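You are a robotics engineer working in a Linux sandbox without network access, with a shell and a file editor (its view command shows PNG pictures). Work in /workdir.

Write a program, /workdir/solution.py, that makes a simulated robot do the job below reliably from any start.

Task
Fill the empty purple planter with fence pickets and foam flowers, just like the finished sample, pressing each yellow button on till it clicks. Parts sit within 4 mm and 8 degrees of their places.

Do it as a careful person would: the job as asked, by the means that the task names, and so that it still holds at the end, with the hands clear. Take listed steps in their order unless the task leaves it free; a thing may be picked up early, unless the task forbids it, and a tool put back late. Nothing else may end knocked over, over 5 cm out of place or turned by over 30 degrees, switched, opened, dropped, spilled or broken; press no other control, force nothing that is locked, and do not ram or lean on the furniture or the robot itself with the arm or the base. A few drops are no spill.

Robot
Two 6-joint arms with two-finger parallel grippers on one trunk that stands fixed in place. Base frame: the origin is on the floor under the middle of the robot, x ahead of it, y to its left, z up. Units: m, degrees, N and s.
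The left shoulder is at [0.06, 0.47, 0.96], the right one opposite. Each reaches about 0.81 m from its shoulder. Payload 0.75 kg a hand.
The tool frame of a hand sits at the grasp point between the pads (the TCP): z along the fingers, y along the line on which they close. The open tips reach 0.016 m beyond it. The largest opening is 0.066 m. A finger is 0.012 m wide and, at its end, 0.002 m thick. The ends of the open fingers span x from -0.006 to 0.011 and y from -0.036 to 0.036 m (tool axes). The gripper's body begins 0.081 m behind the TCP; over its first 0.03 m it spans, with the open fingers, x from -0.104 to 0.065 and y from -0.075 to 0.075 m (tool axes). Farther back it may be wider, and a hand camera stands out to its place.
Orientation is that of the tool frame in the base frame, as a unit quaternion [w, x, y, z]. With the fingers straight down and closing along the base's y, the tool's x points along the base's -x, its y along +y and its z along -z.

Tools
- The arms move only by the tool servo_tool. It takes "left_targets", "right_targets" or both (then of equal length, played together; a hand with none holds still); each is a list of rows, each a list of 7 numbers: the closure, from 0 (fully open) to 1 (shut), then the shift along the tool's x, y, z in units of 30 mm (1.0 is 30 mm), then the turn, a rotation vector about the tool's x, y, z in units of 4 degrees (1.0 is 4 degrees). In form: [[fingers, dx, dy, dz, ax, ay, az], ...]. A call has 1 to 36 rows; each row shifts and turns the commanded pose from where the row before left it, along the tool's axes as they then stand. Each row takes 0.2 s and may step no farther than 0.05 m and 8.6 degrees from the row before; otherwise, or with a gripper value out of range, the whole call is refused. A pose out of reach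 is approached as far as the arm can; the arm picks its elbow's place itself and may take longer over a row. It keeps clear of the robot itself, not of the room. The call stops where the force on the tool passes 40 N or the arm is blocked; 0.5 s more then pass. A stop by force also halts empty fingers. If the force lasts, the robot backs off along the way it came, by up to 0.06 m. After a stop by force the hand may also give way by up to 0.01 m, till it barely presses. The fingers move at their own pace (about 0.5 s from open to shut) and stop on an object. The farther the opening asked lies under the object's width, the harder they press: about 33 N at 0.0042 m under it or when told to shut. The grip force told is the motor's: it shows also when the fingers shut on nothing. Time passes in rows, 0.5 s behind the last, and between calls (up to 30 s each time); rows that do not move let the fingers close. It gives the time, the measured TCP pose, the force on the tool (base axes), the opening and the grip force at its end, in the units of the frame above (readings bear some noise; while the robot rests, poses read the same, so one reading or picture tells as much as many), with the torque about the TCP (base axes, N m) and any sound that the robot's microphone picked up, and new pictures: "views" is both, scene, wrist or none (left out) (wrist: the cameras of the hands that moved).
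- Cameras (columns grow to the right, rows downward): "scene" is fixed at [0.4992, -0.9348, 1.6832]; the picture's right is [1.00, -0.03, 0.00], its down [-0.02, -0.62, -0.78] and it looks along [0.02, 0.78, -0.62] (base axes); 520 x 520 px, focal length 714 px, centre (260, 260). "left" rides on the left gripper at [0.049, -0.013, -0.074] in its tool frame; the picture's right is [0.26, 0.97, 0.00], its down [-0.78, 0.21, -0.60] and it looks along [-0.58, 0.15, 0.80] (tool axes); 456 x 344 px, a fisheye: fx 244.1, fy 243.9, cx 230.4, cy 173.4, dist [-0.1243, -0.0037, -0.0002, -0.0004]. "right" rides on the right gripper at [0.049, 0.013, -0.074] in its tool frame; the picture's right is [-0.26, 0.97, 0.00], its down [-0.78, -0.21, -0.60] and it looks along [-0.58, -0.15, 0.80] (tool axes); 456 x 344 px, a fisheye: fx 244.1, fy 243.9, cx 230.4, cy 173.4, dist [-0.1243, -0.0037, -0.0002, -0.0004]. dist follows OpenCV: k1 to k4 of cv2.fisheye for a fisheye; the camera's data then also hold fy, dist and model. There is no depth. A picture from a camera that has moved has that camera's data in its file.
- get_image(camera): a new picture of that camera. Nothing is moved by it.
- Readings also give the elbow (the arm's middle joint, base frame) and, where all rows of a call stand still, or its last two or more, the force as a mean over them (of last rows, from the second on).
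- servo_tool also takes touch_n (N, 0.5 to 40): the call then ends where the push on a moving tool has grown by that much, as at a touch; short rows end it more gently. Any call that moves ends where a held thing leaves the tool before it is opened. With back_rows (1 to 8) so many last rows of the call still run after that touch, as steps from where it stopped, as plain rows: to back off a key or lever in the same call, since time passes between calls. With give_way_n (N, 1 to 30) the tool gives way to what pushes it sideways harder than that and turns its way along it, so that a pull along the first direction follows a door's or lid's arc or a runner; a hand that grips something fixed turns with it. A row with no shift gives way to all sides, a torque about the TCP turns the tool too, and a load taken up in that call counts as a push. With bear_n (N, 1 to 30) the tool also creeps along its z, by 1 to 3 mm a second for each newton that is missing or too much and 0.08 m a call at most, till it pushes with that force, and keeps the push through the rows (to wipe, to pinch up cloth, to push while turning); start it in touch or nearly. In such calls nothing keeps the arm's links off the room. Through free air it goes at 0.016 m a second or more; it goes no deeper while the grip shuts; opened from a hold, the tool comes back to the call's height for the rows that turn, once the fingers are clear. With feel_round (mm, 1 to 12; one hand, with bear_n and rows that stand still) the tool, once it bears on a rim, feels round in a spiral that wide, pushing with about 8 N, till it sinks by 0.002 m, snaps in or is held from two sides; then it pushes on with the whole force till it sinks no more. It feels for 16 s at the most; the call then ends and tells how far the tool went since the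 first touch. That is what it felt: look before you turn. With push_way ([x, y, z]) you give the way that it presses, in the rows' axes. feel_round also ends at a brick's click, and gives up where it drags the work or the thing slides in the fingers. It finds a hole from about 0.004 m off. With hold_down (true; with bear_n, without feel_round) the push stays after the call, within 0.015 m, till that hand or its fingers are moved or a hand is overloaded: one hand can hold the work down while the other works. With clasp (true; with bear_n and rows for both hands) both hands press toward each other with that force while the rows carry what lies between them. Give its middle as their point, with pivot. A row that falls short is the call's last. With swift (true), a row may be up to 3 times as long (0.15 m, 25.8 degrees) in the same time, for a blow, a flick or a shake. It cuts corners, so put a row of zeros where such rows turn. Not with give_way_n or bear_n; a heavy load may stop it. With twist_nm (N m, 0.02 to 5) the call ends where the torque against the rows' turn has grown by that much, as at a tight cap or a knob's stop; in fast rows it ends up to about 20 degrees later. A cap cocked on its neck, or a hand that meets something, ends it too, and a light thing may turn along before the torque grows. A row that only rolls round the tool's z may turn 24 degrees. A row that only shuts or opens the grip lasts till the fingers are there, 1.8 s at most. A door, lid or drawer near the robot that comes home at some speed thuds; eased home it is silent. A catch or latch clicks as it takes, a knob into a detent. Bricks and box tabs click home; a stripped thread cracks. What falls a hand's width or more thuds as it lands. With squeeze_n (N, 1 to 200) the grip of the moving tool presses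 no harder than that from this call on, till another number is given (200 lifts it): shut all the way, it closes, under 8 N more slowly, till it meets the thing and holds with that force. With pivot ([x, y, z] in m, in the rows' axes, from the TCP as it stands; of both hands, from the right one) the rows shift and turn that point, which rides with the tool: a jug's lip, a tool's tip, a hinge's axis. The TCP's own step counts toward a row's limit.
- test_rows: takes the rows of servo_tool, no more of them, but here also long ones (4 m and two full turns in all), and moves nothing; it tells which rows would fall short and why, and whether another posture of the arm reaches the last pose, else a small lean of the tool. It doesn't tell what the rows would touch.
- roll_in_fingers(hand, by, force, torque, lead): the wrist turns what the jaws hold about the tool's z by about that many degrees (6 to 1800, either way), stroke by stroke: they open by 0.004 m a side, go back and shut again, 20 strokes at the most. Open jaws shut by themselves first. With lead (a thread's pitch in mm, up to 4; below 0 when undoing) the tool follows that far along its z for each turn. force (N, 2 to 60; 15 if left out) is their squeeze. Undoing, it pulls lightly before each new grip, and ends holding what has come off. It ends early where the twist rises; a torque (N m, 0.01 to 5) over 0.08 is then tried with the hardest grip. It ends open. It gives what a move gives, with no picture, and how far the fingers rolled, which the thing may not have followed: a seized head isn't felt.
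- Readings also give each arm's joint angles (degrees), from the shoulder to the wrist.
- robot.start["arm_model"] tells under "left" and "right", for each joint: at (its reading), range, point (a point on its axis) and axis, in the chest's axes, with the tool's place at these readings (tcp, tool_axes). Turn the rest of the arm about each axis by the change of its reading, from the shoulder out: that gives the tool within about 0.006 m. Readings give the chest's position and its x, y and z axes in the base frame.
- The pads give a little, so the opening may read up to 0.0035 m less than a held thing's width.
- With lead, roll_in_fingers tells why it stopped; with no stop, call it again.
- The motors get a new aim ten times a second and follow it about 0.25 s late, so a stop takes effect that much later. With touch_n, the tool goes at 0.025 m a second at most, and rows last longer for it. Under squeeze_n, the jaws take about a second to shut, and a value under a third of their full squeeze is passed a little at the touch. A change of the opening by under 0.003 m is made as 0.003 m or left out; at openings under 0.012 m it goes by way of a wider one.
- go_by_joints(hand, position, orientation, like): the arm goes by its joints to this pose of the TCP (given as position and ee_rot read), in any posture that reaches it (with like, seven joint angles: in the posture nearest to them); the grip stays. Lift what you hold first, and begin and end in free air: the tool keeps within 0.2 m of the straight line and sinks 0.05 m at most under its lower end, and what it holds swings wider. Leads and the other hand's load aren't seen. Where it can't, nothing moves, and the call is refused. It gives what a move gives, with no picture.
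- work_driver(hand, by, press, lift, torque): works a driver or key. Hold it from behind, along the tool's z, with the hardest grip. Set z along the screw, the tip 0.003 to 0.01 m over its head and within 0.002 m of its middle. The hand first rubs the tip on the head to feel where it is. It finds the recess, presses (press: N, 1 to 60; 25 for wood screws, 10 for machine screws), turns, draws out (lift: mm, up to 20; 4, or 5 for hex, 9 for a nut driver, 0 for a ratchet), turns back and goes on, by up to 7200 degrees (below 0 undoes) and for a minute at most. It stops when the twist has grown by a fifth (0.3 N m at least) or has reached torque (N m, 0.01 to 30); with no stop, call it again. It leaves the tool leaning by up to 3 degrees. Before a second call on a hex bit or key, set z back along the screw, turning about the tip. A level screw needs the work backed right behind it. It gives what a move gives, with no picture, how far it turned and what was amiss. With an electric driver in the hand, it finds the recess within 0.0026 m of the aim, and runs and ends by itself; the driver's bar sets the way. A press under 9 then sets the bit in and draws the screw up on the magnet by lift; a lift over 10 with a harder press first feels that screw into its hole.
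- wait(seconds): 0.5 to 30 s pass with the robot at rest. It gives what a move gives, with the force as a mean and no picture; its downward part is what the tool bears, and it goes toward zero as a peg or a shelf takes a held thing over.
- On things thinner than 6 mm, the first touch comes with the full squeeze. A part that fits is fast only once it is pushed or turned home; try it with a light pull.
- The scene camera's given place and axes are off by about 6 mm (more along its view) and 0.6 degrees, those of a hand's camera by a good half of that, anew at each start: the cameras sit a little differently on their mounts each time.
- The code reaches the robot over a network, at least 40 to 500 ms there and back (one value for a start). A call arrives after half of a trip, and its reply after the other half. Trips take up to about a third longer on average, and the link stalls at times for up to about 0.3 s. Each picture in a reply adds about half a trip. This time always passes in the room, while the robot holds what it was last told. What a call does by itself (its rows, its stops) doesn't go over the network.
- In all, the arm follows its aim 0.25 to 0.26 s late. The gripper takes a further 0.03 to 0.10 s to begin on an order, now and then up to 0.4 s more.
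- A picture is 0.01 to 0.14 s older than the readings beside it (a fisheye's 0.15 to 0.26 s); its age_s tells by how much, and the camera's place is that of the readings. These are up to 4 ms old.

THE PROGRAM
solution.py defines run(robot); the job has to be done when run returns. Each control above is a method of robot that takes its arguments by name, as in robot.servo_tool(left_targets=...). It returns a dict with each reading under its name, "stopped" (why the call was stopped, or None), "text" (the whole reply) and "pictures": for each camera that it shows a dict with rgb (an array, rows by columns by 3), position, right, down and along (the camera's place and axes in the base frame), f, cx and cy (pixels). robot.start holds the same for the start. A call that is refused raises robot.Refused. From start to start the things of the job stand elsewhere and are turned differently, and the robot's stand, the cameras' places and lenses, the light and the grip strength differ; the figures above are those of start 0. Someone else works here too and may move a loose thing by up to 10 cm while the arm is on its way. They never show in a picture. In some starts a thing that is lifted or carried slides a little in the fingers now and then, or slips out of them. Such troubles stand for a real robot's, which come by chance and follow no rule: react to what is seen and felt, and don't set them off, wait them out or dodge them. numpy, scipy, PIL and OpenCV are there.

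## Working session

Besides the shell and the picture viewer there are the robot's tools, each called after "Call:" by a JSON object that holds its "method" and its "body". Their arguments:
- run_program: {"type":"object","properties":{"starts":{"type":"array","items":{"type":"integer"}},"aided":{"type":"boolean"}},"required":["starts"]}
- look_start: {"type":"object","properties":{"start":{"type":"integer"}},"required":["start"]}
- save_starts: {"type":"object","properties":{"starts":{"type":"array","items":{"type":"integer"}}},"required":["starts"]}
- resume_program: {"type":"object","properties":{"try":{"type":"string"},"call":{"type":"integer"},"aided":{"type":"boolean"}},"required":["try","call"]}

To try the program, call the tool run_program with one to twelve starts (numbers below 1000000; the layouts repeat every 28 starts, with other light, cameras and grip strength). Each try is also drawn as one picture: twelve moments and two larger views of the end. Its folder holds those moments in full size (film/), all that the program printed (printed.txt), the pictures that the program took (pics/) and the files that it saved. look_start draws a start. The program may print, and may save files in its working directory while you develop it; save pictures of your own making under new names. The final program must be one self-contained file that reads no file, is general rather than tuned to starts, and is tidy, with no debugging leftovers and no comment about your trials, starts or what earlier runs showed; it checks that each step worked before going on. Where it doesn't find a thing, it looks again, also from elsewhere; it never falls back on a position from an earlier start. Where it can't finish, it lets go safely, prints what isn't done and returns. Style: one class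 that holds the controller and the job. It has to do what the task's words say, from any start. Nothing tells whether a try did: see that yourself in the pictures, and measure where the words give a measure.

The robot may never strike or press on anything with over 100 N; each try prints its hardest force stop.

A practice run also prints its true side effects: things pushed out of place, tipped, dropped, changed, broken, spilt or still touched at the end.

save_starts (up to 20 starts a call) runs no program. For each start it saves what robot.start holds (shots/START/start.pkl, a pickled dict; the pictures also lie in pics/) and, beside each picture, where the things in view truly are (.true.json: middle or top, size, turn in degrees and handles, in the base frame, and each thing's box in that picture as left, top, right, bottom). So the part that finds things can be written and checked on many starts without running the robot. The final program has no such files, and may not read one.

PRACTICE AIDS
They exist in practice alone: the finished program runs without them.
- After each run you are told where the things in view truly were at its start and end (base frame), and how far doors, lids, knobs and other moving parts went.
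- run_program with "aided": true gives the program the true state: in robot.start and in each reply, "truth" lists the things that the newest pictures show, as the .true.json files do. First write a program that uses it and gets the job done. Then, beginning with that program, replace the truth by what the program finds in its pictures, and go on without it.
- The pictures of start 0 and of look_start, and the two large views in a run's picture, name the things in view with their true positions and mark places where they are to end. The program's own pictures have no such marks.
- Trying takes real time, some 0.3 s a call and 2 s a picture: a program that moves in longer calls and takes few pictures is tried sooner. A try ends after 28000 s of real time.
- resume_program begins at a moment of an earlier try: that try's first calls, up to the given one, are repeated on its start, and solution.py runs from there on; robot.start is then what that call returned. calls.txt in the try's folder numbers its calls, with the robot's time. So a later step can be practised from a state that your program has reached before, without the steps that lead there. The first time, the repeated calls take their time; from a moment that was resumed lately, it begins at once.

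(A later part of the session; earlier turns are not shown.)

Call:
{"method": "run_program", "body": {"starts": [1048,1049,1050,1051,1052,1053,1054,1055]}}

```text
start 1048: the program ran to its end; ended at 1089 s after 764 calls; force stops 0; side effects: none; picture: runs/057_start1048/film.png
truly, at the start (base frame, m): doll planter middle [0.437, 0.105, 0.778], turned -90.0 degrees; short fence picket middle [0.474, -0.144, 0.816], turned -82.0 degrees; tall fence picket middle [0.479, -0.189, 0.828], turned -82.0 degrees; tall fence picket middle [0.461, -0.055, 0.828], turned -82.0 degrees; short fence picket middle [0.468, -0.099, 0.816], turned -82.0 degrees; medium flower stem middle [0.433, -0.127, 0.81], turned -82.0 degrees; foam blossom middle [0.342, 0.163, 0.764], turned 1.0 degrees; tall flower stem middle [0.44, -0.181, 0.823], turned -82.0 degrees; foam blossom middle [0.361, 0.091, 0.764], turned -2.0 degrees; short flower stem middle [0.425, -0.072, 0.799], turned -82.0 degrees; foam blossom middle [0.265, 0.152, 0.764], turned 97.0 degrees; flower button middle [0.306, -0.015, 0.766], turned -144.0 degrees; flower button middle [0.309, 0.083, 0.766], turned -98.0 degrees; flower button middle [0.351, -0.113, 0.766], turned 90.0 degrees; stick holder middle [0.454, -0.124, 0.771], turned -82.0 degrees; glue gun trigger middle [0.594, -0.063, 0.775], slid to -0.0 (shut 0.0, open 0.01)
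truly, at the end (base frame, m): doll planter middle [0.436, 0.104, 0.778], turned -90.0 degrees; short fence picket middle [0.46, 0.172, 0.822], turned -90.0 degrees; tall fence picket middle [0.46, 0.082, 0.834], turned -90.0 degrees; tall fence picket middle [0.458, 0.127, 0.834], turned -90.0 degrees; short fence picket middle [0.461, 0.037, 0.822], turned -90.0 degrees; medium flower stem middle [0.425, 0.159, 0.819], turned -33.0 degrees; foam blossom middle [0.424, 0.159, 0.856], turned -31.0 degrees; tall flower stem middle [0.424, 0.105, 0.832], turned -15.0 degrees; foam blossom middle [0.424, 0.105, 0.881], turned -29.0 degrees; short flower stem middle [0.425, 0.049, 0.808], turned -60.0 degrees; foam blossom middle [0.424, 0.049, 0.834], turned -89.0 degrees; flower button middle [0.425, 0.159, 0.866], turned -128.0 degrees; flower button middle [0.425, 0.049, 0.844], turned -37.0 degrees; flower button middle [0.424, 0.105, 0.891], turned 105.0 degrees; sample planter middle [0.419, 0.396, 0.829], turned -73.0 degrees; foam strip middle [0.583, 0.52, 0.761], turned -95.0 degrees
truly, parts that move: glue gun trigger slides from 0 (shut) to 10 (open) mm: -0 at the start, -0 to -0 on the way, -0 at the end; punch lever turns from 0 (shut) to 20 (open) degrees: -0 at the start, -0 to -0 on the way, -0 at the end; punch ram slides from 0 (shut) to 22 (open) mm: 22 at the start, 22 to 22 on the way, 22 at the end; punch catch drawer slides from 0 (shut) to 62 (open) mm: 0 at the start, 0 to 0 on the way, 0 at the end; right desk drawer slides from 0 (shut) to 320 (open) mm: 0 at the start, 0 to 0 on the way, 0 at the end

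start 1049: the program ran to its end; ended at 1013 s after 683 calls; force stops 0; side effects: none; picture: runs/057_start1049/film.png
truly, at the start (base frame, m): doll planter middle [0.445, -0.017, 0.778], turned -99.0 degrees; short fence picket middle [0.354, -0.264, 0.816], turned -120.0 degrees; tall fence picket middle [0.331, -0.303, 0.828], turned -120.0 degrees; tall fence picket middle [0.399, -0.186, 0.828], turned -120.0 degrees; short fence picket middle [0.377, -0.225, 0.816], turned -120.0 degrees; medium flower stem middle [0.332, -0.225, 0.81], turned -120.0 degrees; foam blossom middle [0.259, 0.031, 0.764], turned -27.0 degrees; tall flower stem middle [0.304, -0.273, 0.823], turned -120.0 degrees; foam blossom middle [0.338, -0.028, 0.764], turned -25.0 degrees; short flower stem middle [0.36, -0.178, 0.799], turned -120.0 degrees; foam blossom middle [0.341, 0.083, 0.764], turned 171.0 degrees; flower button middle [0.604, -0.284, 0.766], turned 177.0 degrees; flower button middle [0.469, 0.103, 0.766], turned -71.0 degrees; flower button middle [0.36, -0.092, 0.766], turned 65.0 degrees; stick holder middle [0.351, -0.236, 0.771], turned -120.0 degrees; glue gun trigger middle [0.594, -0.163, 0.775], slid to -0.0 (shut 0.0, open 0.01)
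truly, at the end (base frame, m): doll planter middle [0.445, -0.017, 0.778], turned -99.0 degrees; short fence picket middle [0.458, -0.087, 0.822], turned 81.0 degrees; tall fence picket middle [0.467, -0.043, 0.834], turned -99.0 degrees; tall fence picket middle [0.474, 0.001, 0.834], turned -99.0 degrees; short fence picket middle [0.479, 0.047, 0.822], turned 81.0 degrees; medium flower stem middle [0.441, 0.039, 0.819], turned -72.0 degrees; foam blossom middle [0.441, 0.039, 0.856], turned 62.0 degrees; tall flower stem middle [0.433, -0.015, 0.832], turned -83.0 degrees; foam blossom middle [0.434, -0.015, 0.881], turned -39.0 degrees; short flower stem middle [0.425, -0.069, 0.808], turned -160.0 degrees; foam blossom middle [0.425, -0.07, 0.834], turned 81.0 degrees; flower button middle [0.441, 0.039, 0.866], turned -124.0 degrees; flower button middle [0.433, -0.015, 0.891], turned -49.0 degrees; flower button middle [0.425, -0.069, 0.844], turned 47.0 degrees; sample planter middle [0.35, 0.274, 0.829], turned -101.0 degrees; foam strip middle [0.583, 0.42, 0.761], turned -95.0 degrees
truly, parts that move: glue gun trigger slides from 0 (shut) to 10 (open) mm: -0 at the start, -0 to -0 on the way, -0 at the end; punch lever turns from 0 (shut) to 20 (open) degrees: -0 at the start, -0 to -0 on the way, -0 at the end; punch ram slides from 0 (shut) to 22 (open) mm: 22 at the start, 22 to 22 on the way, 22 at the end; punch catch drawer slides from 0 (shut) to 62 (open) mm: 0 at the start, 0 to 0 on the way, 0 at the end; right desk drawer slides from 0 (shut) to 320 (open) mm: 0 at the start, 0 to 0 on the way, 0 at the end; glue gun switch slides from 0 (shut) to 9 (open) mm: 0 at the start, 0 to 0 on the way, 0 at the end
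Setback: the pink blossom is not where it should be.

start 1050: the program ran to its end; ended at 1202 s after 895 calls; force stops 0; side effects: none; picture: runs/057_start1050/film.png
truly, at the start (base frame, m): doll planter middle [0.517, 0.178, 0.778], turned -82.0 degrees; short fence picket middle [0.53, -0.121, 0.816], turned -90.0 degrees; tall fence picket middle [0.529, -0.166, 0.828], turned -90.0 degrees; tall fence picket middle [0.529, -0.031, 0.828], turned -90.0 degrees; short fence picket middle [0.53, -0.076, 0.816], turned -90.0 degrees; medium flower stem middle [0.491, -0.098, 0.81], turned -90.0 degrees; foam blossom middle [0.352, 0.149, 0.764], turned 134.0 degrees; tall flower stem middle [0.491, -0.153, 0.823], turned -90.0 degrees; foam blossom middle [0.338, 0.271, 0.764], turned 80.0 degrees; short flower stem middle [0.491, -0.043, 0.799], turned -90.0 degrees; foam blossom middle [0.418, 0.236, 0.764], turned -83.0 degrees; flower button middle [0.346, -0.081, 0.766], turned 40.0 degrees; flower button middle [0.427, -0.126, 0.766], turned -152.0 degrees; flower button middle [0.427, 0.083, 0.766], turned 86.0 degrees; stick holder middle [0.513, -0.098, 0.771], turned -90.0 degrees; glue gun trigger middle [0.644, -0.013, 0.775], slid to -0.0 (shut 0.0, open 0.01)
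truly, at the end (base frame, m): doll planter middle [0.516, 0.178, 0.778], turned -82.0 degrees; short fence picket middle [0.549, 0.114, 0.822], turned -82.0 degrees; tall fence picket middle [0.536, 0.204, 0.834], turned -82.0 degrees; tall fence picket middle [0.543, 0.159, 0.834], turned -82.0 degrees; short fence picket middle [0.53, 0.248, 0.822], turned -82.0 degrees; medium flower stem middle [0.497, 0.231, 0.819], turned -99.0 degrees; foam blossom middle [0.496, 0.231, 0.856], turned 39.0 degrees; tall flower stem middle [0.504, 0.176, 0.832], turned -33.0 degrees; foam blossom middle [0.504, 0.177, 0.881], turned 98.0 degrees; short flower stem middle [0.511, 0.122, 0.808], turned -67.0 degrees; foam blossom middle [0.512, 0.122, 0.834], turned -21.0 degrees; flower button middle [0.511, 0.121, 0.844], turned 109.0 degrees; flower button middle [0.504, 0.176, 0.891], turned -161.0 degrees; flower button middle [0.497, 0.231, 0.866], turned -147.0 degrees; sample planter middle [0.437, 0.436, 0.829], turned -71.0 degrees; foam strip middle [0.629, 0.515, 0.761], turned -91.0 degrees
truly, parts that move: glue gun trigger slides from 0 (shut) to 10 (open) mm: -0 at the start, -0 to -0 on the way, -0 at the end; punch lever turns from 0 (shut) to 20 (open) degrees: -0 at the start, -0 to -0 on the way, -0 at the end; punch ram slides from 0 (shut) to 22 (open) mm: 22 at the start, 22 to 22 on the way, 22 at the end; right desk drawer slides from 0 (shut) to 320 (open) mm: 0 at the start, 0 to 0 on the way, 0 at the end; punch catch drawer slides from 0 (shut) to 62 (open) mm: 0 at the start, 0 to 0 on the way, 0 at the end

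start 1051: the program ran to its end; ended at 1008 s after 751 calls; force stops 0; side effects: none; picture: runs/057_start1051/film.png
truly, at the start (base frame, m): doll planter middle [0.51, 0.032, 0.778], turned -74.0 degrees; short fence picket middle [0.501, -0.226, 0.816], turned -85.0 degrees; tall fence picket middle [0.504, -0.271, 0.828], turned -85.0 degrees; tall fence picket middle [0.493, -0.137, 0.828], turned -85.0 degrees; short fence picket middle [0.497, -0.181, 0.816], turned -85.0 degrees; medium flower stem middle [0.46, -0.207, 0.81], turned -85.0 degrees; foam blossom middle [0.346, 0.023, 0.764], turned -3.0 degrees; tall flower stem middle [0.465, -0.262, 0.823], turned -85.0 degrees; foam blossom middle [0.4, 0.153, 0.764], turned 29.0 degrees; short flower stem middle [0.456, -0.152, 0.799], turned -85.0 degrees; foam blossom middle [0.327, 0.134, 0.764], turned -16.0 degrees; flower button middle [0.594, -0.28, 0.766], turned 23.0 degrees; flower button middle [0.484, 0.179, 0.766], turned -10.0 degrees; flower button middle [0.325, -0.227, 0.766], turned -137.0 degrees; sample planter middle [0.46, 0.319, 0.829], turned -66.0 degrees; stick holder middle [0.482, -0.205, 0.771], turned -85.0 degrees
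truly, at the end (base frame, m): doll planter middle [0.509, 0.032, 0.778], turned -74.0 degrees; short fence picket middle [0.514, 0.103, 0.822], turned -74.0 degrees; tall fence picket middle [0.536, 0.016, 0.834], turned -74.0 degrees; tall fence picket middle [0.528, 0.06, 0.834], turned -74.0 degrees; short fence picket middle [0.551, -0.027, 0.822], turned -74.0 degrees; medium flower stem middle [0.483, 0.082, 0.819], turned -30.0 degrees; foam blossom middle [0.483, 0.082, 0.856], turned 47.0 degrees; tall flower stem middle [0.498, 0.029, 0.832], turned -29.0 degrees; foam blossom middle [0.498, 0.028, 0.881], turned 105.0 degrees; short flower stem middle [0.513, -0.024, 0.808], turned -78.0 degrees; foam blossom middle [0.512, -0.025, 0.834], turned -75.0 degrees; flower button middle [0.498, 0.029, 0.891], turned 112.0 degrees; flower button middle [0.483, 0.082, 0.866], turned -26.0 degrees; flower button middle [0.513, -0.024, 0.844], turned -79.0 degrees; sample planter middle [0.46, 0.319, 0.829], turned -66.0 degrees; foam strip middle [0.633, 0.47, 0.761], turned -95.0 degrees
truly, parts that move: glue gun trigger slides from 0 (shut) to 10 (open) mm: -0 at the start, -0 to -0 on the way, -0 at the end; punch lever turns from 0 (shut) to 20 (open) degrees: -0 at the start, -0 to -0 on the way, -0 at the end; glue gun switch slides from 0 (shut) to 9 (open) mm: 0 at the start, 0 to 0 on the way, 0 at the end; punch ram slides from 0 (shut) to 22 (open) mm: 22 at the start, 22 to 22 on the way, 22 at the end; punch catch drawer slides from 0 (shut) to 62 (open) mm: 0 at the start, 0 to 0 on the way, 0 at the end; right desk drawer slides from 0 (shut) to 320 (open) mm: 0 at the start, 0 to 0 on the way, 0 at the end
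Setback: the pink blossom is not where it should be.

start 1052: the program ran to its end; ended at 1074 s after 800 calls; force stops 0; side effects: none; picture: runs/057_start1052/film.png
truly, at the start (base frame, m): doll planter middle [0.449, 0.068, 0.778], turned -94.0 degrees; short fence picket middle [0.48, -0.167, 0.816], turned -89.0 degrees; tall fence picket middle [0.48, -0.212, 0.828], turned -89.0 degrees; tall fence picket middle [0.478, -0.077, 0.828], turned -89.0 degrees; short fence picket middle [0.48, -0.122, 0.816], turned -89.0 degrees; medium flower stem middle [0.441, -0.145, 0.81], turned -89.0 degrees; foam blossom middle [0.312, 0.06, 0.764], turned 180.0 degrees; tall flower stem middle [0.442, -0.2, 0.823], turned -89.0 degrees; foam blossom middle [0.308, 0.179, 0.764], turned -123.0 degrees; short flower stem middle [0.44, -0.09, 0.799], turned -89.0 degrees; foam blossom middle [0.469, 0.262, 0.764], turned -105.0 degrees; flower button middle [0.336, -0.135, 0.766], turned -57.0 degrees; flower button middle [0.361, 0.105, 0.766], turned 91.0 degrees; flower button middle [0.258, -0.03, 0.766], turned 4.0 degrees; stick holder middle [0.463, -0.144, 0.771], turned -89.0 degrees; sample planter middle [0.35, 0.354, 0.829], turned -85.0 degrees
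truly, at the end (base frame, m): doll planter middle [0.449, 0.068, 0.778], turned -94.0 degrees; short fence picket middle [0.466, -0.001, 0.822], turned -94.0 degrees; tall fence picket middle [0.476, 0.089, 0.834], turned -94.0 degrees; tall fence picket middle [0.469, 0.044, 0.834], turned -94.0 degrees; short fence picket middle [0.478, 0.134, 0.822], turned -95.0 degrees; medium flower stem middle [0.441, 0.124, 0.819], turned -37.0 degrees; foam blossom middle [0.44, 0.124, 0.856], turned -154.0 degrees; tall flower stem middle [0.436, 0.069, 0.832], turned -92.0 degrees; foam blossom middle [0.436, 0.07, 0.881], turned -155.0 degrees; foam blossom middle [0.432, 0.014, 0.834], turned 25.0 degrees; flower button middle [0.433, 0.014, 0.844], turned -135.0 degrees; flower button middle [0.441, 0.124, 0.866], turned 148.0 degrees; flower button middle [0.436, 0.069, 0.891], turned 76.0 degrees; sample planter middle [0.35, 0.354, 0.829], turned -85.0 degrees; foam strip middle [0.575, 0.41, 0.761], turned -87.0 degrees
truly, parts that move: glue gun trigger slides from 0 (shut) to 10 (open) mm: -0 at the start, -0 to -0 on the way, -0 at the end; punch lever turns from 0 (shut) to 20 (open) degrees: -0 at the start, -0 to -0 on the way, -0 at the end; punch ram slides from 0 (shut) to 22 (open) mm: 22 at the start, 22 to 22 on the way, 22 at the end; punch catch drawer slides from 0 (shut) to 62 (open) mm: 0 at the start, 0 to 0 on the way, 0 at the end; glue gun switch slides from 0 (shut) to 9 (open) mm: 0 at the start, 0 to 0 on the way, 0 at the end

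start 1053: the program ran to its end; ended at 853 s after 633 calls; force stops 0; side effects: none; picture: runs/057_start1053/film.png
truly, at the start (base frame, m): doll planter middle [0.481, 0.077, 0.778], turned 112.0 degrees; short fence picket middle [0.515, -0.192, 0.816], turned -89.0 degrees; tall fence picket middle [0.514, -0.237, 0.828], turned -89.0 degrees; tall fence picket middle [0.513, -0.102, 0.828], turned -89.0 degrees; short fence picket middle [0.514, -0.147, 0.816], turned -89.0 degrees; medium flower stem middle [0.475, -0.17, 0.81], turned -89.0 degrees; foam blossom middle [0.374, 0.094, 0.764], turned 88.0 degrees; tall flower stem middle [0.476, -0.225, 0.823], turned -89.0 degrees; foam blossom middle [0.342, 0.024, 0.764], turned 76.0 degrees; short flower stem middle [0.475, -0.115, 0.799], turned -89.0 degrees; foam blossom middle [0.339, 0.159, 0.764], turned 56.0 degrees; flower button middle [0.613, -0.255, 0.766], turned 127.0 degrees; flower button middle [0.32, -0.154, 0.766], turned -21.0 degrees; flower button middle [0.328, -0.233, 0.766], turned 31.0 degrees; stick holder middle [0.497, -0.17, 0.771], turned -89.0 degrees; sample planter middle [0.412, 0.349, 0.829], turned -117.0 degrees
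truly, at the end (base frame, m): doll planter middle [0.479, 0.077, 0.778], turned 113.0 degrees; short fence picket middle [0.431, 0.13, 0.822], turned -67.0 degrees; tall fence picket middle [0.465, 0.047, 0.834], turned -67.0 degrees; tall fence picket middle [0.447, 0.088, 0.834], turned -67.0 degrees; short fence picket middle [0.484, 0.006, 0.822], turned -67.0 degrees; medium flower stem middle [0.511, 0.03, 0.819], turned -21.0 degrees; foam blossom middle [0.511, 0.03, 0.856], turned 54.0 degrees; tall flower stem middle [0.49, 0.082, 0.832], turned -22.0 degrees; foam blossom middle [0.489, 0.082, 0.881], turned 112.0 degrees; short flower stem middle [0.468, 0.133, 0.808], turned -23.0 degrees; foam blossom middle [0.468, 0.133, 0.834], turned 111.0 degrees; flower button middle [0.511, 0.03, 0.866], turned -150.0 degrees; flower button middle [0.468, 0.132, 0.844], turned 31.0 degrees; flower button middle [0.49, 0.082, 0.891], turned 144.0 degrees; sample planter middle [0.412, 0.349, 0.829], turned -117.0 degrees; foam strip middle [0.633, 0.47, 0.761], turned -95.0 degrees
truly, parts that move: glue gun trigger slides from 0 (shut) to 10 (open) mm: -0 at the start, -0 to -0 on the way, -0 at the end; punch lever turns from 0 (shut) to 20 (open) degrees: -0 at the start, -0 to -0 on the way, -0 at the end; punch catch drawer slides from 0 (shut) to 62 (open) mm: 0 at the start, 0 to 0 on the way, 0 at the end; punch ram slides from 0 (shut) to 22 (open) mm: 22 at the start, 22 to 22 on the way, 22 at the end; right desk drawer slides from 0 (shut) to 320 (open) mm: 0 at the start, 0 to 0 on the way, 0 at the end; glue gun switch slides from 0 (shut) to 9 (open) mm: 0 at the start, 0 to 0 on the way, 0 at the end

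start 1054: the program ran to its end; ended at 866 s after 636 calls; force stops 0; side effects: none; picture: runs/057_start1054/film.png
truly, at the start (base frame, m): doll planter middle [0.374, 0.153, 0.778], turned -178.0 degrees; short fence picket middle [0.482, -0.055, 0.816], turned -79.0 degrees; tall fence picket middle [0.489, -0.099, 0.828], turned -79.0 degrees; tall fence picket middle [0.464, 0.033, 0.828], turned -79.0 degrees; short fence picket middle [0.473, -0.011, 0.816], turned -79.0 degrees; medium flower stem middle [0.439, -0.04, 0.81], turned -79.0 degrees; foam blossom middle [0.333, -0.013, 0.764], turned 15.0 degrees; tall flower stem middle [0.45, -0.094, 0.823], turned -79.0 degrees; foam blossom middle [0.34, 0.246, 0.764], turned -109.0 degrees; short flower stem middle [0.429, 0.014, 0.799], turned -79.0 degrees; foam blossom middle [0.35, 0.339, 0.764], turned -77.0 degrees; flower button middle [0.273, 0.275, 0.766], turned 51.0 degrees; flower button middle [0.343, 0.08, 0.766], turned 157.0 degrees; flower button middle [0.271, 0.051, 0.766], turned -61.0 degrees; stick holder middle [0.461, -0.036, 0.771], turned -79.0 degrees; glue gun trigger middle [0.594, 0.037, 0.775], slid to -0.0 (shut 0.0, open 0.01)
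truly, at the end (base frame, m): doll planter middle [0.374, 0.153, 0.778], turned -178.0 degrees; short fence picket middle [0.443, 0.131, 0.822], turned 1.0 degrees; tall fence picket middle [0.352, 0.128, 0.834], turned 2.0 degrees; tall fence picket middle [0.398, 0.127, 0.834], turned -178.0 degrees; short fence picket middle [0.307, 0.126, 0.822], turned 2.0 degrees; medium flower stem middle [0.429, 0.166, 0.819], turned -103.0 degrees; foam blossom middle [0.429, 0.166, 0.856], turned 2.0 degrees; tall flower stem middle [0.373, 0.165, 0.832], turned -137.0 degrees; foam blossom middle [0.374, 0.164, 0.881], turned 62.0 degrees; foam blossom middle [0.319, 0.164, 0.834], turned -118.0 degrees; flower button middle [0.319, 0.163, 0.844], turned -37.0 degrees; flower button middle [0.373, 0.165, 0.891], turned 25.0 degrees; flower button middle [0.429, 0.166, 0.866], turned -162.0 degrees; sample planter middle [0.408, 0.495, 0.829], turned -72.0 degrees; foam strip middle [0.575, 0.51, 0.761], turned -87.0 degrees; foam strip middle [0.579, 0.565, 0.761], turned -91.0 degrees
truly, parts that move: glue gun trigger slides from 0 (shut) to 10 (open) mm: -0 at the start, -0 to -0 on the way, -0 at the end; punch lever turns from 0 (shut) to 20 (open) degrees: -0 at the start, -0 to -0 on the way, -0 at the end; punch catch drawer slides from 0 (shut) to 62 (open) mm: 0 at the start, 0 to 0 on the way, 0 at the end; punch ram slides from 0 (shut) to 22 (open) mm: 22 at the start, 22 to 22 on the way, 22 at the end; right desk drawer slides from 0 (shut) to 320 (open) mm: 0 at the start, 0 to 0 on the way, 0 at the end

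start 1055: the program ran to its end; ended at 861 s after 608 calls; force stops 0; side effects: none; picture: runs/057_start1055/film.png
truly, at the start (base frame, m): doll planter middle [0.471, -0.027, 0.778], turned -96.0 degrees; short fence picket middle [0.443, -0.266, 0.816], turned -93.0 degrees; tall fence picket middle [0.44, -0.311, 0.828], turned -93.0 degrees; tall fence picket middle [0.447, -0.176, 0.828], turned -93.0 degrees; short fence picket middle [0.446, -0.221, 0.816], turned -93.0 degrees; medium flower stem middle [0.406, -0.241, 0.81], turned -93.0 degrees; foam blossom middle [0.266, 0.045, 0.764], turned -155.0 degrees; tall flower stem middle [0.403, -0.296, 0.823], turned -93.0 degrees; foam blossom middle [0.335, -0.012, 0.764], turned -10.0 degrees; short flower stem middle [0.409, -0.186, 0.799], turned -93.0 degrees; foam blossom middle [0.353, 0.096, 0.764], turned -133.0 degrees; flower button middle [0.443, 0.171, 0.766], turned 61.0 degrees; flower button middle [0.325, -0.176, 0.766], turned -106.0 degrees; flower button middle [0.285, -0.149, 0.766], turned 65.0 degrees; sample planter middle [0.34, 0.285, 0.829], turned -83.0 degrees; punch lever middle [0.617, 0.135, 0.847], turned to -0.0 degrees (shut 0.0, open 20.0)
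truly, at the end (base frame, m): doll planter middle [0.471, -0.027, 0.778], turned -96.0 degrees; short fence picket middle [0.503, 0.037, 0.822], turned -96.0 degrees; tall fence picket middle [0.49, -0.051, 0.834], turned -96.0 degrees; tall fence picket middle [0.497, -0.007, 0.834], turned -96.0 degrees; short fence picket middle [0.487, -0.097, 0.822], turned -97.0 degrees; medium flower stem middle [0.464, 0.029, 0.819], turned -37.0 degrees; foam blossom middle [0.464, 0.03, 0.856], turned 23.0 degrees; tall flower stem middle [0.458, -0.026, 0.832], turned -52.0 degrees; foam blossom middle [0.457, -0.026, 0.881], turned -97.0 degrees; short flower stem middle [0.453, -0.08, 0.808], turned -82.0 degrees; foam blossom middle [0.452, -0.08, 0.834], turned 143.0 degrees; flower button middle [0.464, 0.029, 0.866], turned -91.0 degrees; flower button middle [0.453, -0.08, 0.844], turned -144.0 degrees; flower button middle [0.458, -0.026, 0.891], turned -4.0 degrees; sample planter middle [0.34, 0.285, 0.829], turned -83.0 degrees; foam strip middle [0.579, 0.365, 0.761], turned -91.0 degrees
truly, parts that move: punch lever turns from 0 (shut) to 20 (open) degrees: -0 at the start, -0 to -0 on the way, -0 at the end; glue gun trigger slides from 0 (shut) to 10 (open) mm: -0 at the start, -0 to -0 on the way, -0 at the end; punch ram slides from 0 (shut) to 22 (open) mm: 22 at the start, 22 to 22 on the way, 22 at the end; punch catch drawer slides from 0 (shut) to 62 (open) mm: 0 at the start, 0 to 0 on the way, 0 at the end
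```

```bash
cd /workdir && cmp solution.py final_055.py && echo same && head -c 1500 chk55.py && echo ... && tail -n 30 chk55.py | cut -c1-220 && ls -d */ | head -30
```

```text
same
import numpy as np
# planter x,y,yaw ; pickets (x,y,z,yaw) ; blossoms (x,y,z) ; buttons (x,y,z)   [mm, as reported after the run]
D={
1028:((467,81,88),[(440,15,822,-92),(441,59,834,-92),(446,105,834,-92),(445,150,822,-92)],[(478,26,856),(479,80,881),(481,136,834)],[(481,136,844),(478,26,866),(480,80,891)]),
1029:((433,89,-87),[(453,158,822,-87),(456,68,834,-87),(456,113,834,-87),(460,23,822,-87)],[(418,144,856),(421,89,881),(424,35,834)],[(418,144,866),(424,34,844),(421,89,891)]),
1030:((457,86,-73),[(459,157,822,-73),(488,72,834,-73),(471,113,834,-73),(499,28,822,-73)],[(430,135,856),(444,82,881),(461,31,834)],[(429,135,866),(445,82,891),(461,30,844)]),
1031:((467,147,-78),[(503,86,822,102),(487,175,834,-78),(493,129,834,-78),(476,218,822,-77)],[(443,198,856),(455,144,881),(465,89,834)],[(456,144,891),(443,198,866),(465,88,844)]),
1032:((478,124,-94),[(506,190,822,-94),(500,100,834,-94),(503,145,834,-94),(497,55,822,-94)],[(470,180,856),(465,124,881),(462,70,834)],[(469,180,866),(465,124,891),(462,70,844)]),
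1033:((480,113,-88),[(507,46,822,-89),(502,136,835,-88),(505,91,834,-87),(503,181,822,-88)],[(467,167,856),(468,112,881),(471,57,834)],[(468,112,891),(466,167,866),(471,57,844)]),
1034:((481,5,-91),[(503,-62,822,-91),(504,-18,834,-92),(505,28,834,-91),(505,73,822,-91)],[(471,60,856),(469,6,881),(467,-50,834)],[(470,60,866),(469,6,891),(468,-50,844)]),
1035:((420,49,-94),[(440,-20,822,-94),(441,25,834,86),(446,70,834,-94),(451,114,822,-94)],[(412,104,856),(407,49,881),(4...
# planter x,y,yaw ; pickets (x,y,z,yaw) ; blossoms (x,y,z) ; buttons (x,y,z)   [mm, as reported after the run]
D={
1028:((467,81,88),[(440,15,822,-92),(441,59,834,-92),(446,105,834,-92),(445,150,822,-92)],[(478,26,856),(479,80,881),(481,136,834)],[(481,136,844),(478,26,866),(480,80,891)]),
1029:((433,89,-87),[(453,158,822,-87),(456,68,834,-87),(456,113,834,-87),(460,23,822,-87)],[(418,144,856),(421,89,881),(424,35,834)],[(418,144,866),(424,34,844),(421,89,891)]),
1030:((457,86,-73),[(459,157,822,-73),(488,72,834,-73),(471,113,834,-73),(499,28,822,-73)],[(430,135,856),(444,82,881),(461,31,834)],[(429,135,866),(445,82,891),(461,30,844)]),
1031:((467,147,-78),[(503,86,822,102),(487,175,834,-78),(493,129,834,-78),(476,218,822,-77)],[(443,198,856),(455,144,881),(465,89,834)],[(456,144,891),(443,198,866),(465,88,844)]),
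1032:((478,124,-94),[(506,190,822,-94),(500,100,834,-94),(503,145,834,-94),(497,55,822,-94)],[(470,180,856),(465,124,881),(462,70,834)],[(469,180,866),(465,124,891),(462,70,844)]),
1033:((480,113,-88),[(507,46,822,-89),(502,136,835,-88),(505,91,834,-87),(503,181,822,-88)],[(467,167,856),(468,112,881),(471,57,834)],[(468,112,891),(466,167,866),(471,57,844)]),
1034:((481,5,-91),[(503,-62,822,-91),(504,-18,834,-92),(505,28,834,-91),(505,73,822,-91)],[(471,60,856),(469,6,881),(467,-50,834)],[(470,60,866),(469,6,891),(468,-50,844)]),
1035:((420,49,-94),[(440,-20,822,-94),(441,25,834,86),(446,70,834,-94),(451,114,822,-94)],[(412,104,856),(407,49,881),(403,-6,834)],[(404,-6,844),(412,104,866),(408,49,891)]),
1036:((495,136,-86),[(523,71,822,-86),(521,116,834,-86),(517,160,834,-86),(514,206,822,-86)],[(480,190,856),(483,135,881),(487,80,834)],[(479,190,866),(483,135,891),(488,80,844)]),
1037:((332,41,171),[(261,29,822,-9),(350,14,834,-9),(306,21,834,-8),(395,7,822,-9)],[(388,44,856),(334,54,881),(279,63,834)],[(388,44,866),(279,62,844),(334,53,891)]),
1038:((429,113,-96),[(461,178,822,-96),(453,88,834,-96),(453,133,834,-96),(447,43,822,-96)],[(422,168,856),(417,113,881),(411,59,834)],[(417,114,891),(422,168,866),(411,59,844)]),
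1039:((451,106,-79),[(487,44,822,-79),(477,87,834,-79),(471,132,834,-79),(462,177,822,-80)],[(429,157,856),(439,104,881),(449,49,834)],[(429,157,866),(450,49,844),(439,104,891)]),
1040:((386,80,-95),[(403,12,822,-95),(412,101,834,-95),(408,56,834,-95),(416,146,822,-95)],[(377,136,856),(375,81,881),(370,26,834)],[(378,136,866),(375,81,891),(369,27,844)]),
1041:((454,90,-78),[(492,30,822,-77),(472,117,834,-77),(482,74,834,-78),(463,161,822,-77)],[(430,141,856),(442,87,881),(455,34,834)],[(454,34,844),(442,87,891),(430,141,866)]),
1042:((494,176,92),[(468,243,822,-88),(471,154,834,-88),(470,198,834,-88),(472,108,822,-88)],[(509,121,856),(505,177,881),(505,231,834)],[(505,231,844),(506,177,891),(508,121,866)]),
1043:((475,82,-96),[(490,13,822,-96),(498,58,834,-96),(503,102,834,-96),(506,147,822,-96)],[(468,138,856),(462,84,881),(457,30,834)],[(469,138,866),(463,84,891),(457,30,844)]),
1044:((453,90,-96),[(468,21,822,-96),(475,66,834,-96),(479,110,834,-95),(484,155,822,-96)],[(448,146,856),(441,90,881),(435,38,834)],[(441,91,891),(435,37,844),(447,146,866)]),
1045:((450,139,87),[(423,73,822,-93),(425,118,834,-93),(429,163,834,-93),(429,208,822,-93)],[(458,83,856),(461,139,881),(464,193,834)],[(465,193,844),(462,139,891),(459,83,866)]),
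1046:((473,145,74),[(431,86,822,-106),(442,130,834,-106),(454,173,834,-106),(468,216,822,-105)],[(469,89,856),(484,141,881),(499,194,834)],[(469,88,866),(500,194,844),(484,141,891)]),
1047:((448,118,-87),[(476,53,822,-87),(471,142,834,-87),(474,97,834,-87),(468,187,822,-87)],[(433,172,856),(436,118,881),(439,63,834)],[(439,63,844),(433,173,866),(436,118,891)]),
}
P=np.array([(-67.5,24,822),(-22.5,24,834),(22.5,24,834),(67.5,24,822)]);B=np.array([(-55,-12,856),(0,-12,881),(55,-12,834)])
for k,(pl,p,b,u) in D.items():
    a=np.radians(pl[2]);R=np.array([[np.cos(a),-np.sin(a)],[np.sin(a),np.cos(a)]])
    def off(L,T):
        l=np.array([[*((np.array(q[:2])-pl[:2])@R),q[2]] for q in L]);d=np.linalg.norm(l[:,None]-T,axis=2)
        assert sorted(d.argmin(1))==list(range(len(T)));return d.min(1).max()
    print(k,'pickets %.1f blossoms %.1f buttons %.1f'%(off(p,P),off(b,B),off(u,B+(0,0,10))),'picket turn',max(abs((q[3]-pl[2]+90)%180-90) for q in p))
exp/
pics/
runs/
shots/
src/
src_021/
src_027/
src_028/
src_030/
src_032/
src_033/
src_037/
src_039/
src_042/
src_043/
src_048/
src_054/
src_ctx4/
src_ctx6a/
start0/
v/
```

```bash
cd /workdir && cat pics.py | head -50 && cat ends.py | head -40
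```

```text
import sys,glob,cv2,numpy as np
d='runs/'+sys.argv[1];t0,t1=float(sys.argv[2]),float(sys.argv[3]);every=int(sys.argv[4]) if len(sys.argv)>4 else 1
times={int(l.split()[0]):float(l.split()[1]) for l in open(d+'/calls.txt') if l[0].isdigit()}
ps=sorted(glob.glob(d+'/pics/*.png'),key=lambda f:int(f.split('/')[-1].split('_')[0]))
calls=[k for k,l in zip(times,open(d+'/calls.txt')) if 'get_image' in l]
ps=[p for p in ps if not p.split('/')[-1].startswith('000')]
print(len(ps),len(calls));tiles=[]
for p,c in [(p,c) for p,c in zip(ps,calls) if t0<=times[c]<=t1][::every]:
    im=cv2.resize(cv2.imread(p),(320,241),interpolation=cv2.INTER_AREA)
    cv2.putText(im,'%s %d'%(p.split('/')[-1][:-4],times[c]),(3,16),0,0.5,(0,255,255),1);tiles.append(im)
while len(tiles)%4: tiles.append(0*tiles[0])
cv2.imwrite('v/p.png',np.vstack([np.hstack(tiles[i:i+4]) for i in range(0,len(tiles),4)]));print(len(tiles))
import sys,glob,cv2,numpy as np
run=sys.argv[1];tiles=[]
for d in sorted(glob.glob('runs/%s_start*'%run)):
    p=sorted(glob.glob(d+'/pics/*.png'),key=lambda f:int(f.split('/')[-1].split('_')[0]))[-1]
    im=cv2.imread(p)
    im=cv2.resize(im[20:250,80:380],None,fx=1.4,fy=1.4,interpolation=cv2.INTER_CUBIC)
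    cv2.putText(im,d.split('start')[1],(5,20),0,0.7,(0,255,255),2);tiles.append(im)
while len(tiles)%3: tiles.append(0*tiles[0])
cv2.imwrite('v/ends.png',np.vstack([np.hstack(tiles[i:i+3]) for i in range(0,len(tiles),3)]))
```

```bash
cd /workdir && python3 - <<'E'
s=open('chk55.py').read()
add='''1048:((436,104,-90),[(460,172,822,-90),(460,82,834,-90),(458,127,834,-90),(461,37,822,-90)],[(424,159,856),(424,105,881),(424,49,834)],[(425,159,866),(425,49,844),(424,105,891)]),
1049:((445,-17,-99),[(458,-87,822,81),(467,-43,834,-99),(474,1,834,-99),(479,47,822,81)],[(441,39,856),(434,-15,881),(425,-70,834)],[(441,39,866),(433,-15,891),(425,-69,844)]),
1050:((516,178,-82),[(549,114,822,-82),(536,204,834,-82),(543,159,834,-82),(530,248,822,-82)],[(496,231,856),(504,177,881),(512,122,834)],[(511,121,844),(504,176,891),(497,231,866)]),
1051:((509,32,-74),[(514,103,822,-74),(536,16,834,-74),(528,60,834,-74),(551,-27,822,-74)],[(483,82,856),(498,28,881),(512,-25,834)],[(498,29,891),(483,82,866),(513,-24,844)]),
1052:((449,68,-94),[(466,-1,822,-94),(476,89,834,-94),(469,44,834,-94),(478,134,822,-95)],[(440,124,856),(436,70,881),(432,14,834)],[(433,14,844),(441,124,866),(436,69,891)]),
1053:((479,77,113),[(431,130,822,-67),(465,47,834,-67),(447,88,834,-67),(484,6,822,-67)],[(511,30,856),(489,82,881),(468,133,834)],[(511,30,866),(468,132,844),(490,82,891)]),
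1054:((374,153,-178),[(443,131,822,1),(352,128,834,2),(398,127,834,-178),(307,126,822,2)],[(429,166,856),(374,164,881),(319,164,834)],[(319,163,844),(373,165,891),(429,166,866)]),
1055:((471,-27,-96),[(503,37,822,-96),(490,-51,834,-96),(497,-7,834,-96),(487,-97,822,-97)],[(464,30,856),(457,-26,881),(452,-80,834)],[(464,29,866),(453,-80,844),(458,-26,891)]),
}
P='''
if '1048:' not in s: open('chk55.py','w').write(s.replace('}\nP=',add))
E
python3 chk55.py | tail -9; for d in runs/056_start1040 runs/056_start1042 runs/056_start1044 runs/057_start1049 runs/057_start1051; do echo == $d; cat $d/printed.txt | cut -c1-200 | head -20; tail -1 $d/calls.txt | cut -c1-100; done; head -12 runs/056_start1040/calls.txt | cut -c1-200
```

```text
1047 pickets 1.3 blossoms 0.6 buttons 0.7 picket turn 0
1048 pickets 2.1 blossoms 1.0 buttons 1.0 picket turn 0
1049 pickets 1.8 blossoms 0.9 buttons 0.8 picket turn 0
1050 pickets 0.7 blossoms 0.7 buttons 1.2 picket turn 0
1051 pickets 2.5 blossoms 1.0 buttons 0.8 picket turn 0
1052 pickets 2.4 blossoms 1.6 buttons 1.0 picket turn 1
1053 pickets 1.2 blossoms 1.2 buttons 1.2 picket turn 0
1054 pickets 2.9 blossoms 1.1 buttons 1.0 picket turn 1
1055 pickets 2.7 blossoms 2.1 buttons 1.1 picket turn 1
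== runs/056_start1040
Setback: the orange blossom is not where it should be.
669 1155.2 s servo_tool
== runs/056_start1042
Setback: the arm was stopped: stopped in row 1 (left hand): the force on the tool passed its limit at 40 N (the readings are from after the stop); the commanded pose is now the measured one.
858 1243.7 s servo_tool
== runs/056_start1044
Setback: the pink blossom is not where it should be.
755 1128.3 s servo_tool
== runs/057_start1049
Setback: the pink blossom is not where it should be.
683 1013.2 s servo_tool
== runs/057_start1051
Setback: the pink blossom is not where it should be.
751 1007.6 s servo_tool
1 4.3 s servo_tool
2 7.4 s servo_tool
3 7.8 s get_image
4 11.8 s servo_tool
5 12.2 s get_image
6 16.9 s servo_tool
7 17.3 s get_image
8 22.9 s servo_tool
9 27.9 s servo_tool
10 28.3 s get_image
11 32.7 s servo_tool
12 33.0 s get_image
```

```bash
cd /workdir && grep -n "not where it should be" -B25 -A12 solution.py | head -150
```

```text
1736-        fit = next((fit for fit, merit in zip(fits, merits) if merit > max(merits) - 0.1 and fit.share >= least), None)
1737-        if fit and part.carrier in HANDS and part.kind in STICKS and not part.sunk:
1738-            slip = np.linalg.norm(fit.pose[:3, 3] - expected[:3, 3]) > (1 if self.arms[part.carrier].sighted else 5)
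1739-            fit = None if slip and fit.foot < 0.5 and fit.share < 0.75 else fit  # too little to go by
1740-        if fit is None or fit.count < 8:
1741-            return None if fits[0].count < 8 else 0
1742-        if part.kind == "button" and part.carrier is None:  # half in the shade it may seem farther than the table
1743-            ray = fit.pose[:3, 3] - view.pose[:3, 3]
1744-            fit.pose = shifted(fit.pose, ray / ray[2] * max(TABLE - 0.5 - fit.pose[2, 3], 0))
1745-        self.set_pose(part, fit.pose, part.carrier)
1746-        if part.carrier in HANDS:
1747-            self.arms[part.carrier].sighted |= fit.foot > 0.5 or part.kind not in STICKS
1748-        return fit.count * (fit.share - 0.3)
1749-
1750-    def lose(self, part):
1751-        """Gives up the belief in where a part is, and in what rides on it. Returns the setback."""
1752-        for rider in [other for other in self.parts if other.carrier is part]:
1753-            self.lose(rider)
1754-        part.last_seen = self.pose_of(part)[:3, 3]
1755-        if part.carrier in HANDS:
1756-            self.arms[part.carrier].held = None
1757-        for goal in self.goals:
1758-            if goal.part is part:
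1759-                goal.part = None
1760-        part.carrier, part.x, part.pose, part.sunk = None, None, None, 0
1761:        return Setback("the %s is not where it should be" % part.kind)
1762-
1763-    def check_hold(self, hand, view=None):
1764-        """Makes sure that a hand still holds its part, and finds how it holds it. Returns how well it is seen."""
1765-        arm = self.arms[hand]
1766-        if arm.held is None:
1767-            return None
1768-        if arm.held.kind in BLOSSOMS:
1769-            arm.held.sunk = int(np.clip(BLOSSOM_WIDTH - arm.opening, 0, 12))
1770-        seen = self.locate(view or self.picture(hand), arm.held)
1771-        if arm.opening < 1.5 and (not seen or arm.grasp.width > 5):
1772-            raise self.lose(arm.held)
1773-        return seen
```

```bash
cd /workdir && grep -n "self.lose(" solution.py | cut -c1-160; python3 pics.py 056_start1040 0 2000 5 && cp v/p.png v/p1040.png; python3 pics.py 056_start1044 0 2000 5 && cp v/p.png v/p1044.png; python3 -c "
import cv2
print(cv2.imread('v/p1040.png').shape)"
```

```text
1027:                    raise self.lose(arm.held)
1753:            self.lose(rider)
1772:            raise self.lose(arm.held)
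1851:            raise self.lose(part)
2084:                    raise self.lose(goal.below.part)
2160:                raise self.lose(part)
2235:        self.lose(arm.held)
2276:                self.lose(part)
2290:                        self.lose(goal.part)
178 178
36
182 182
40
(2169, 1280, 3)
```

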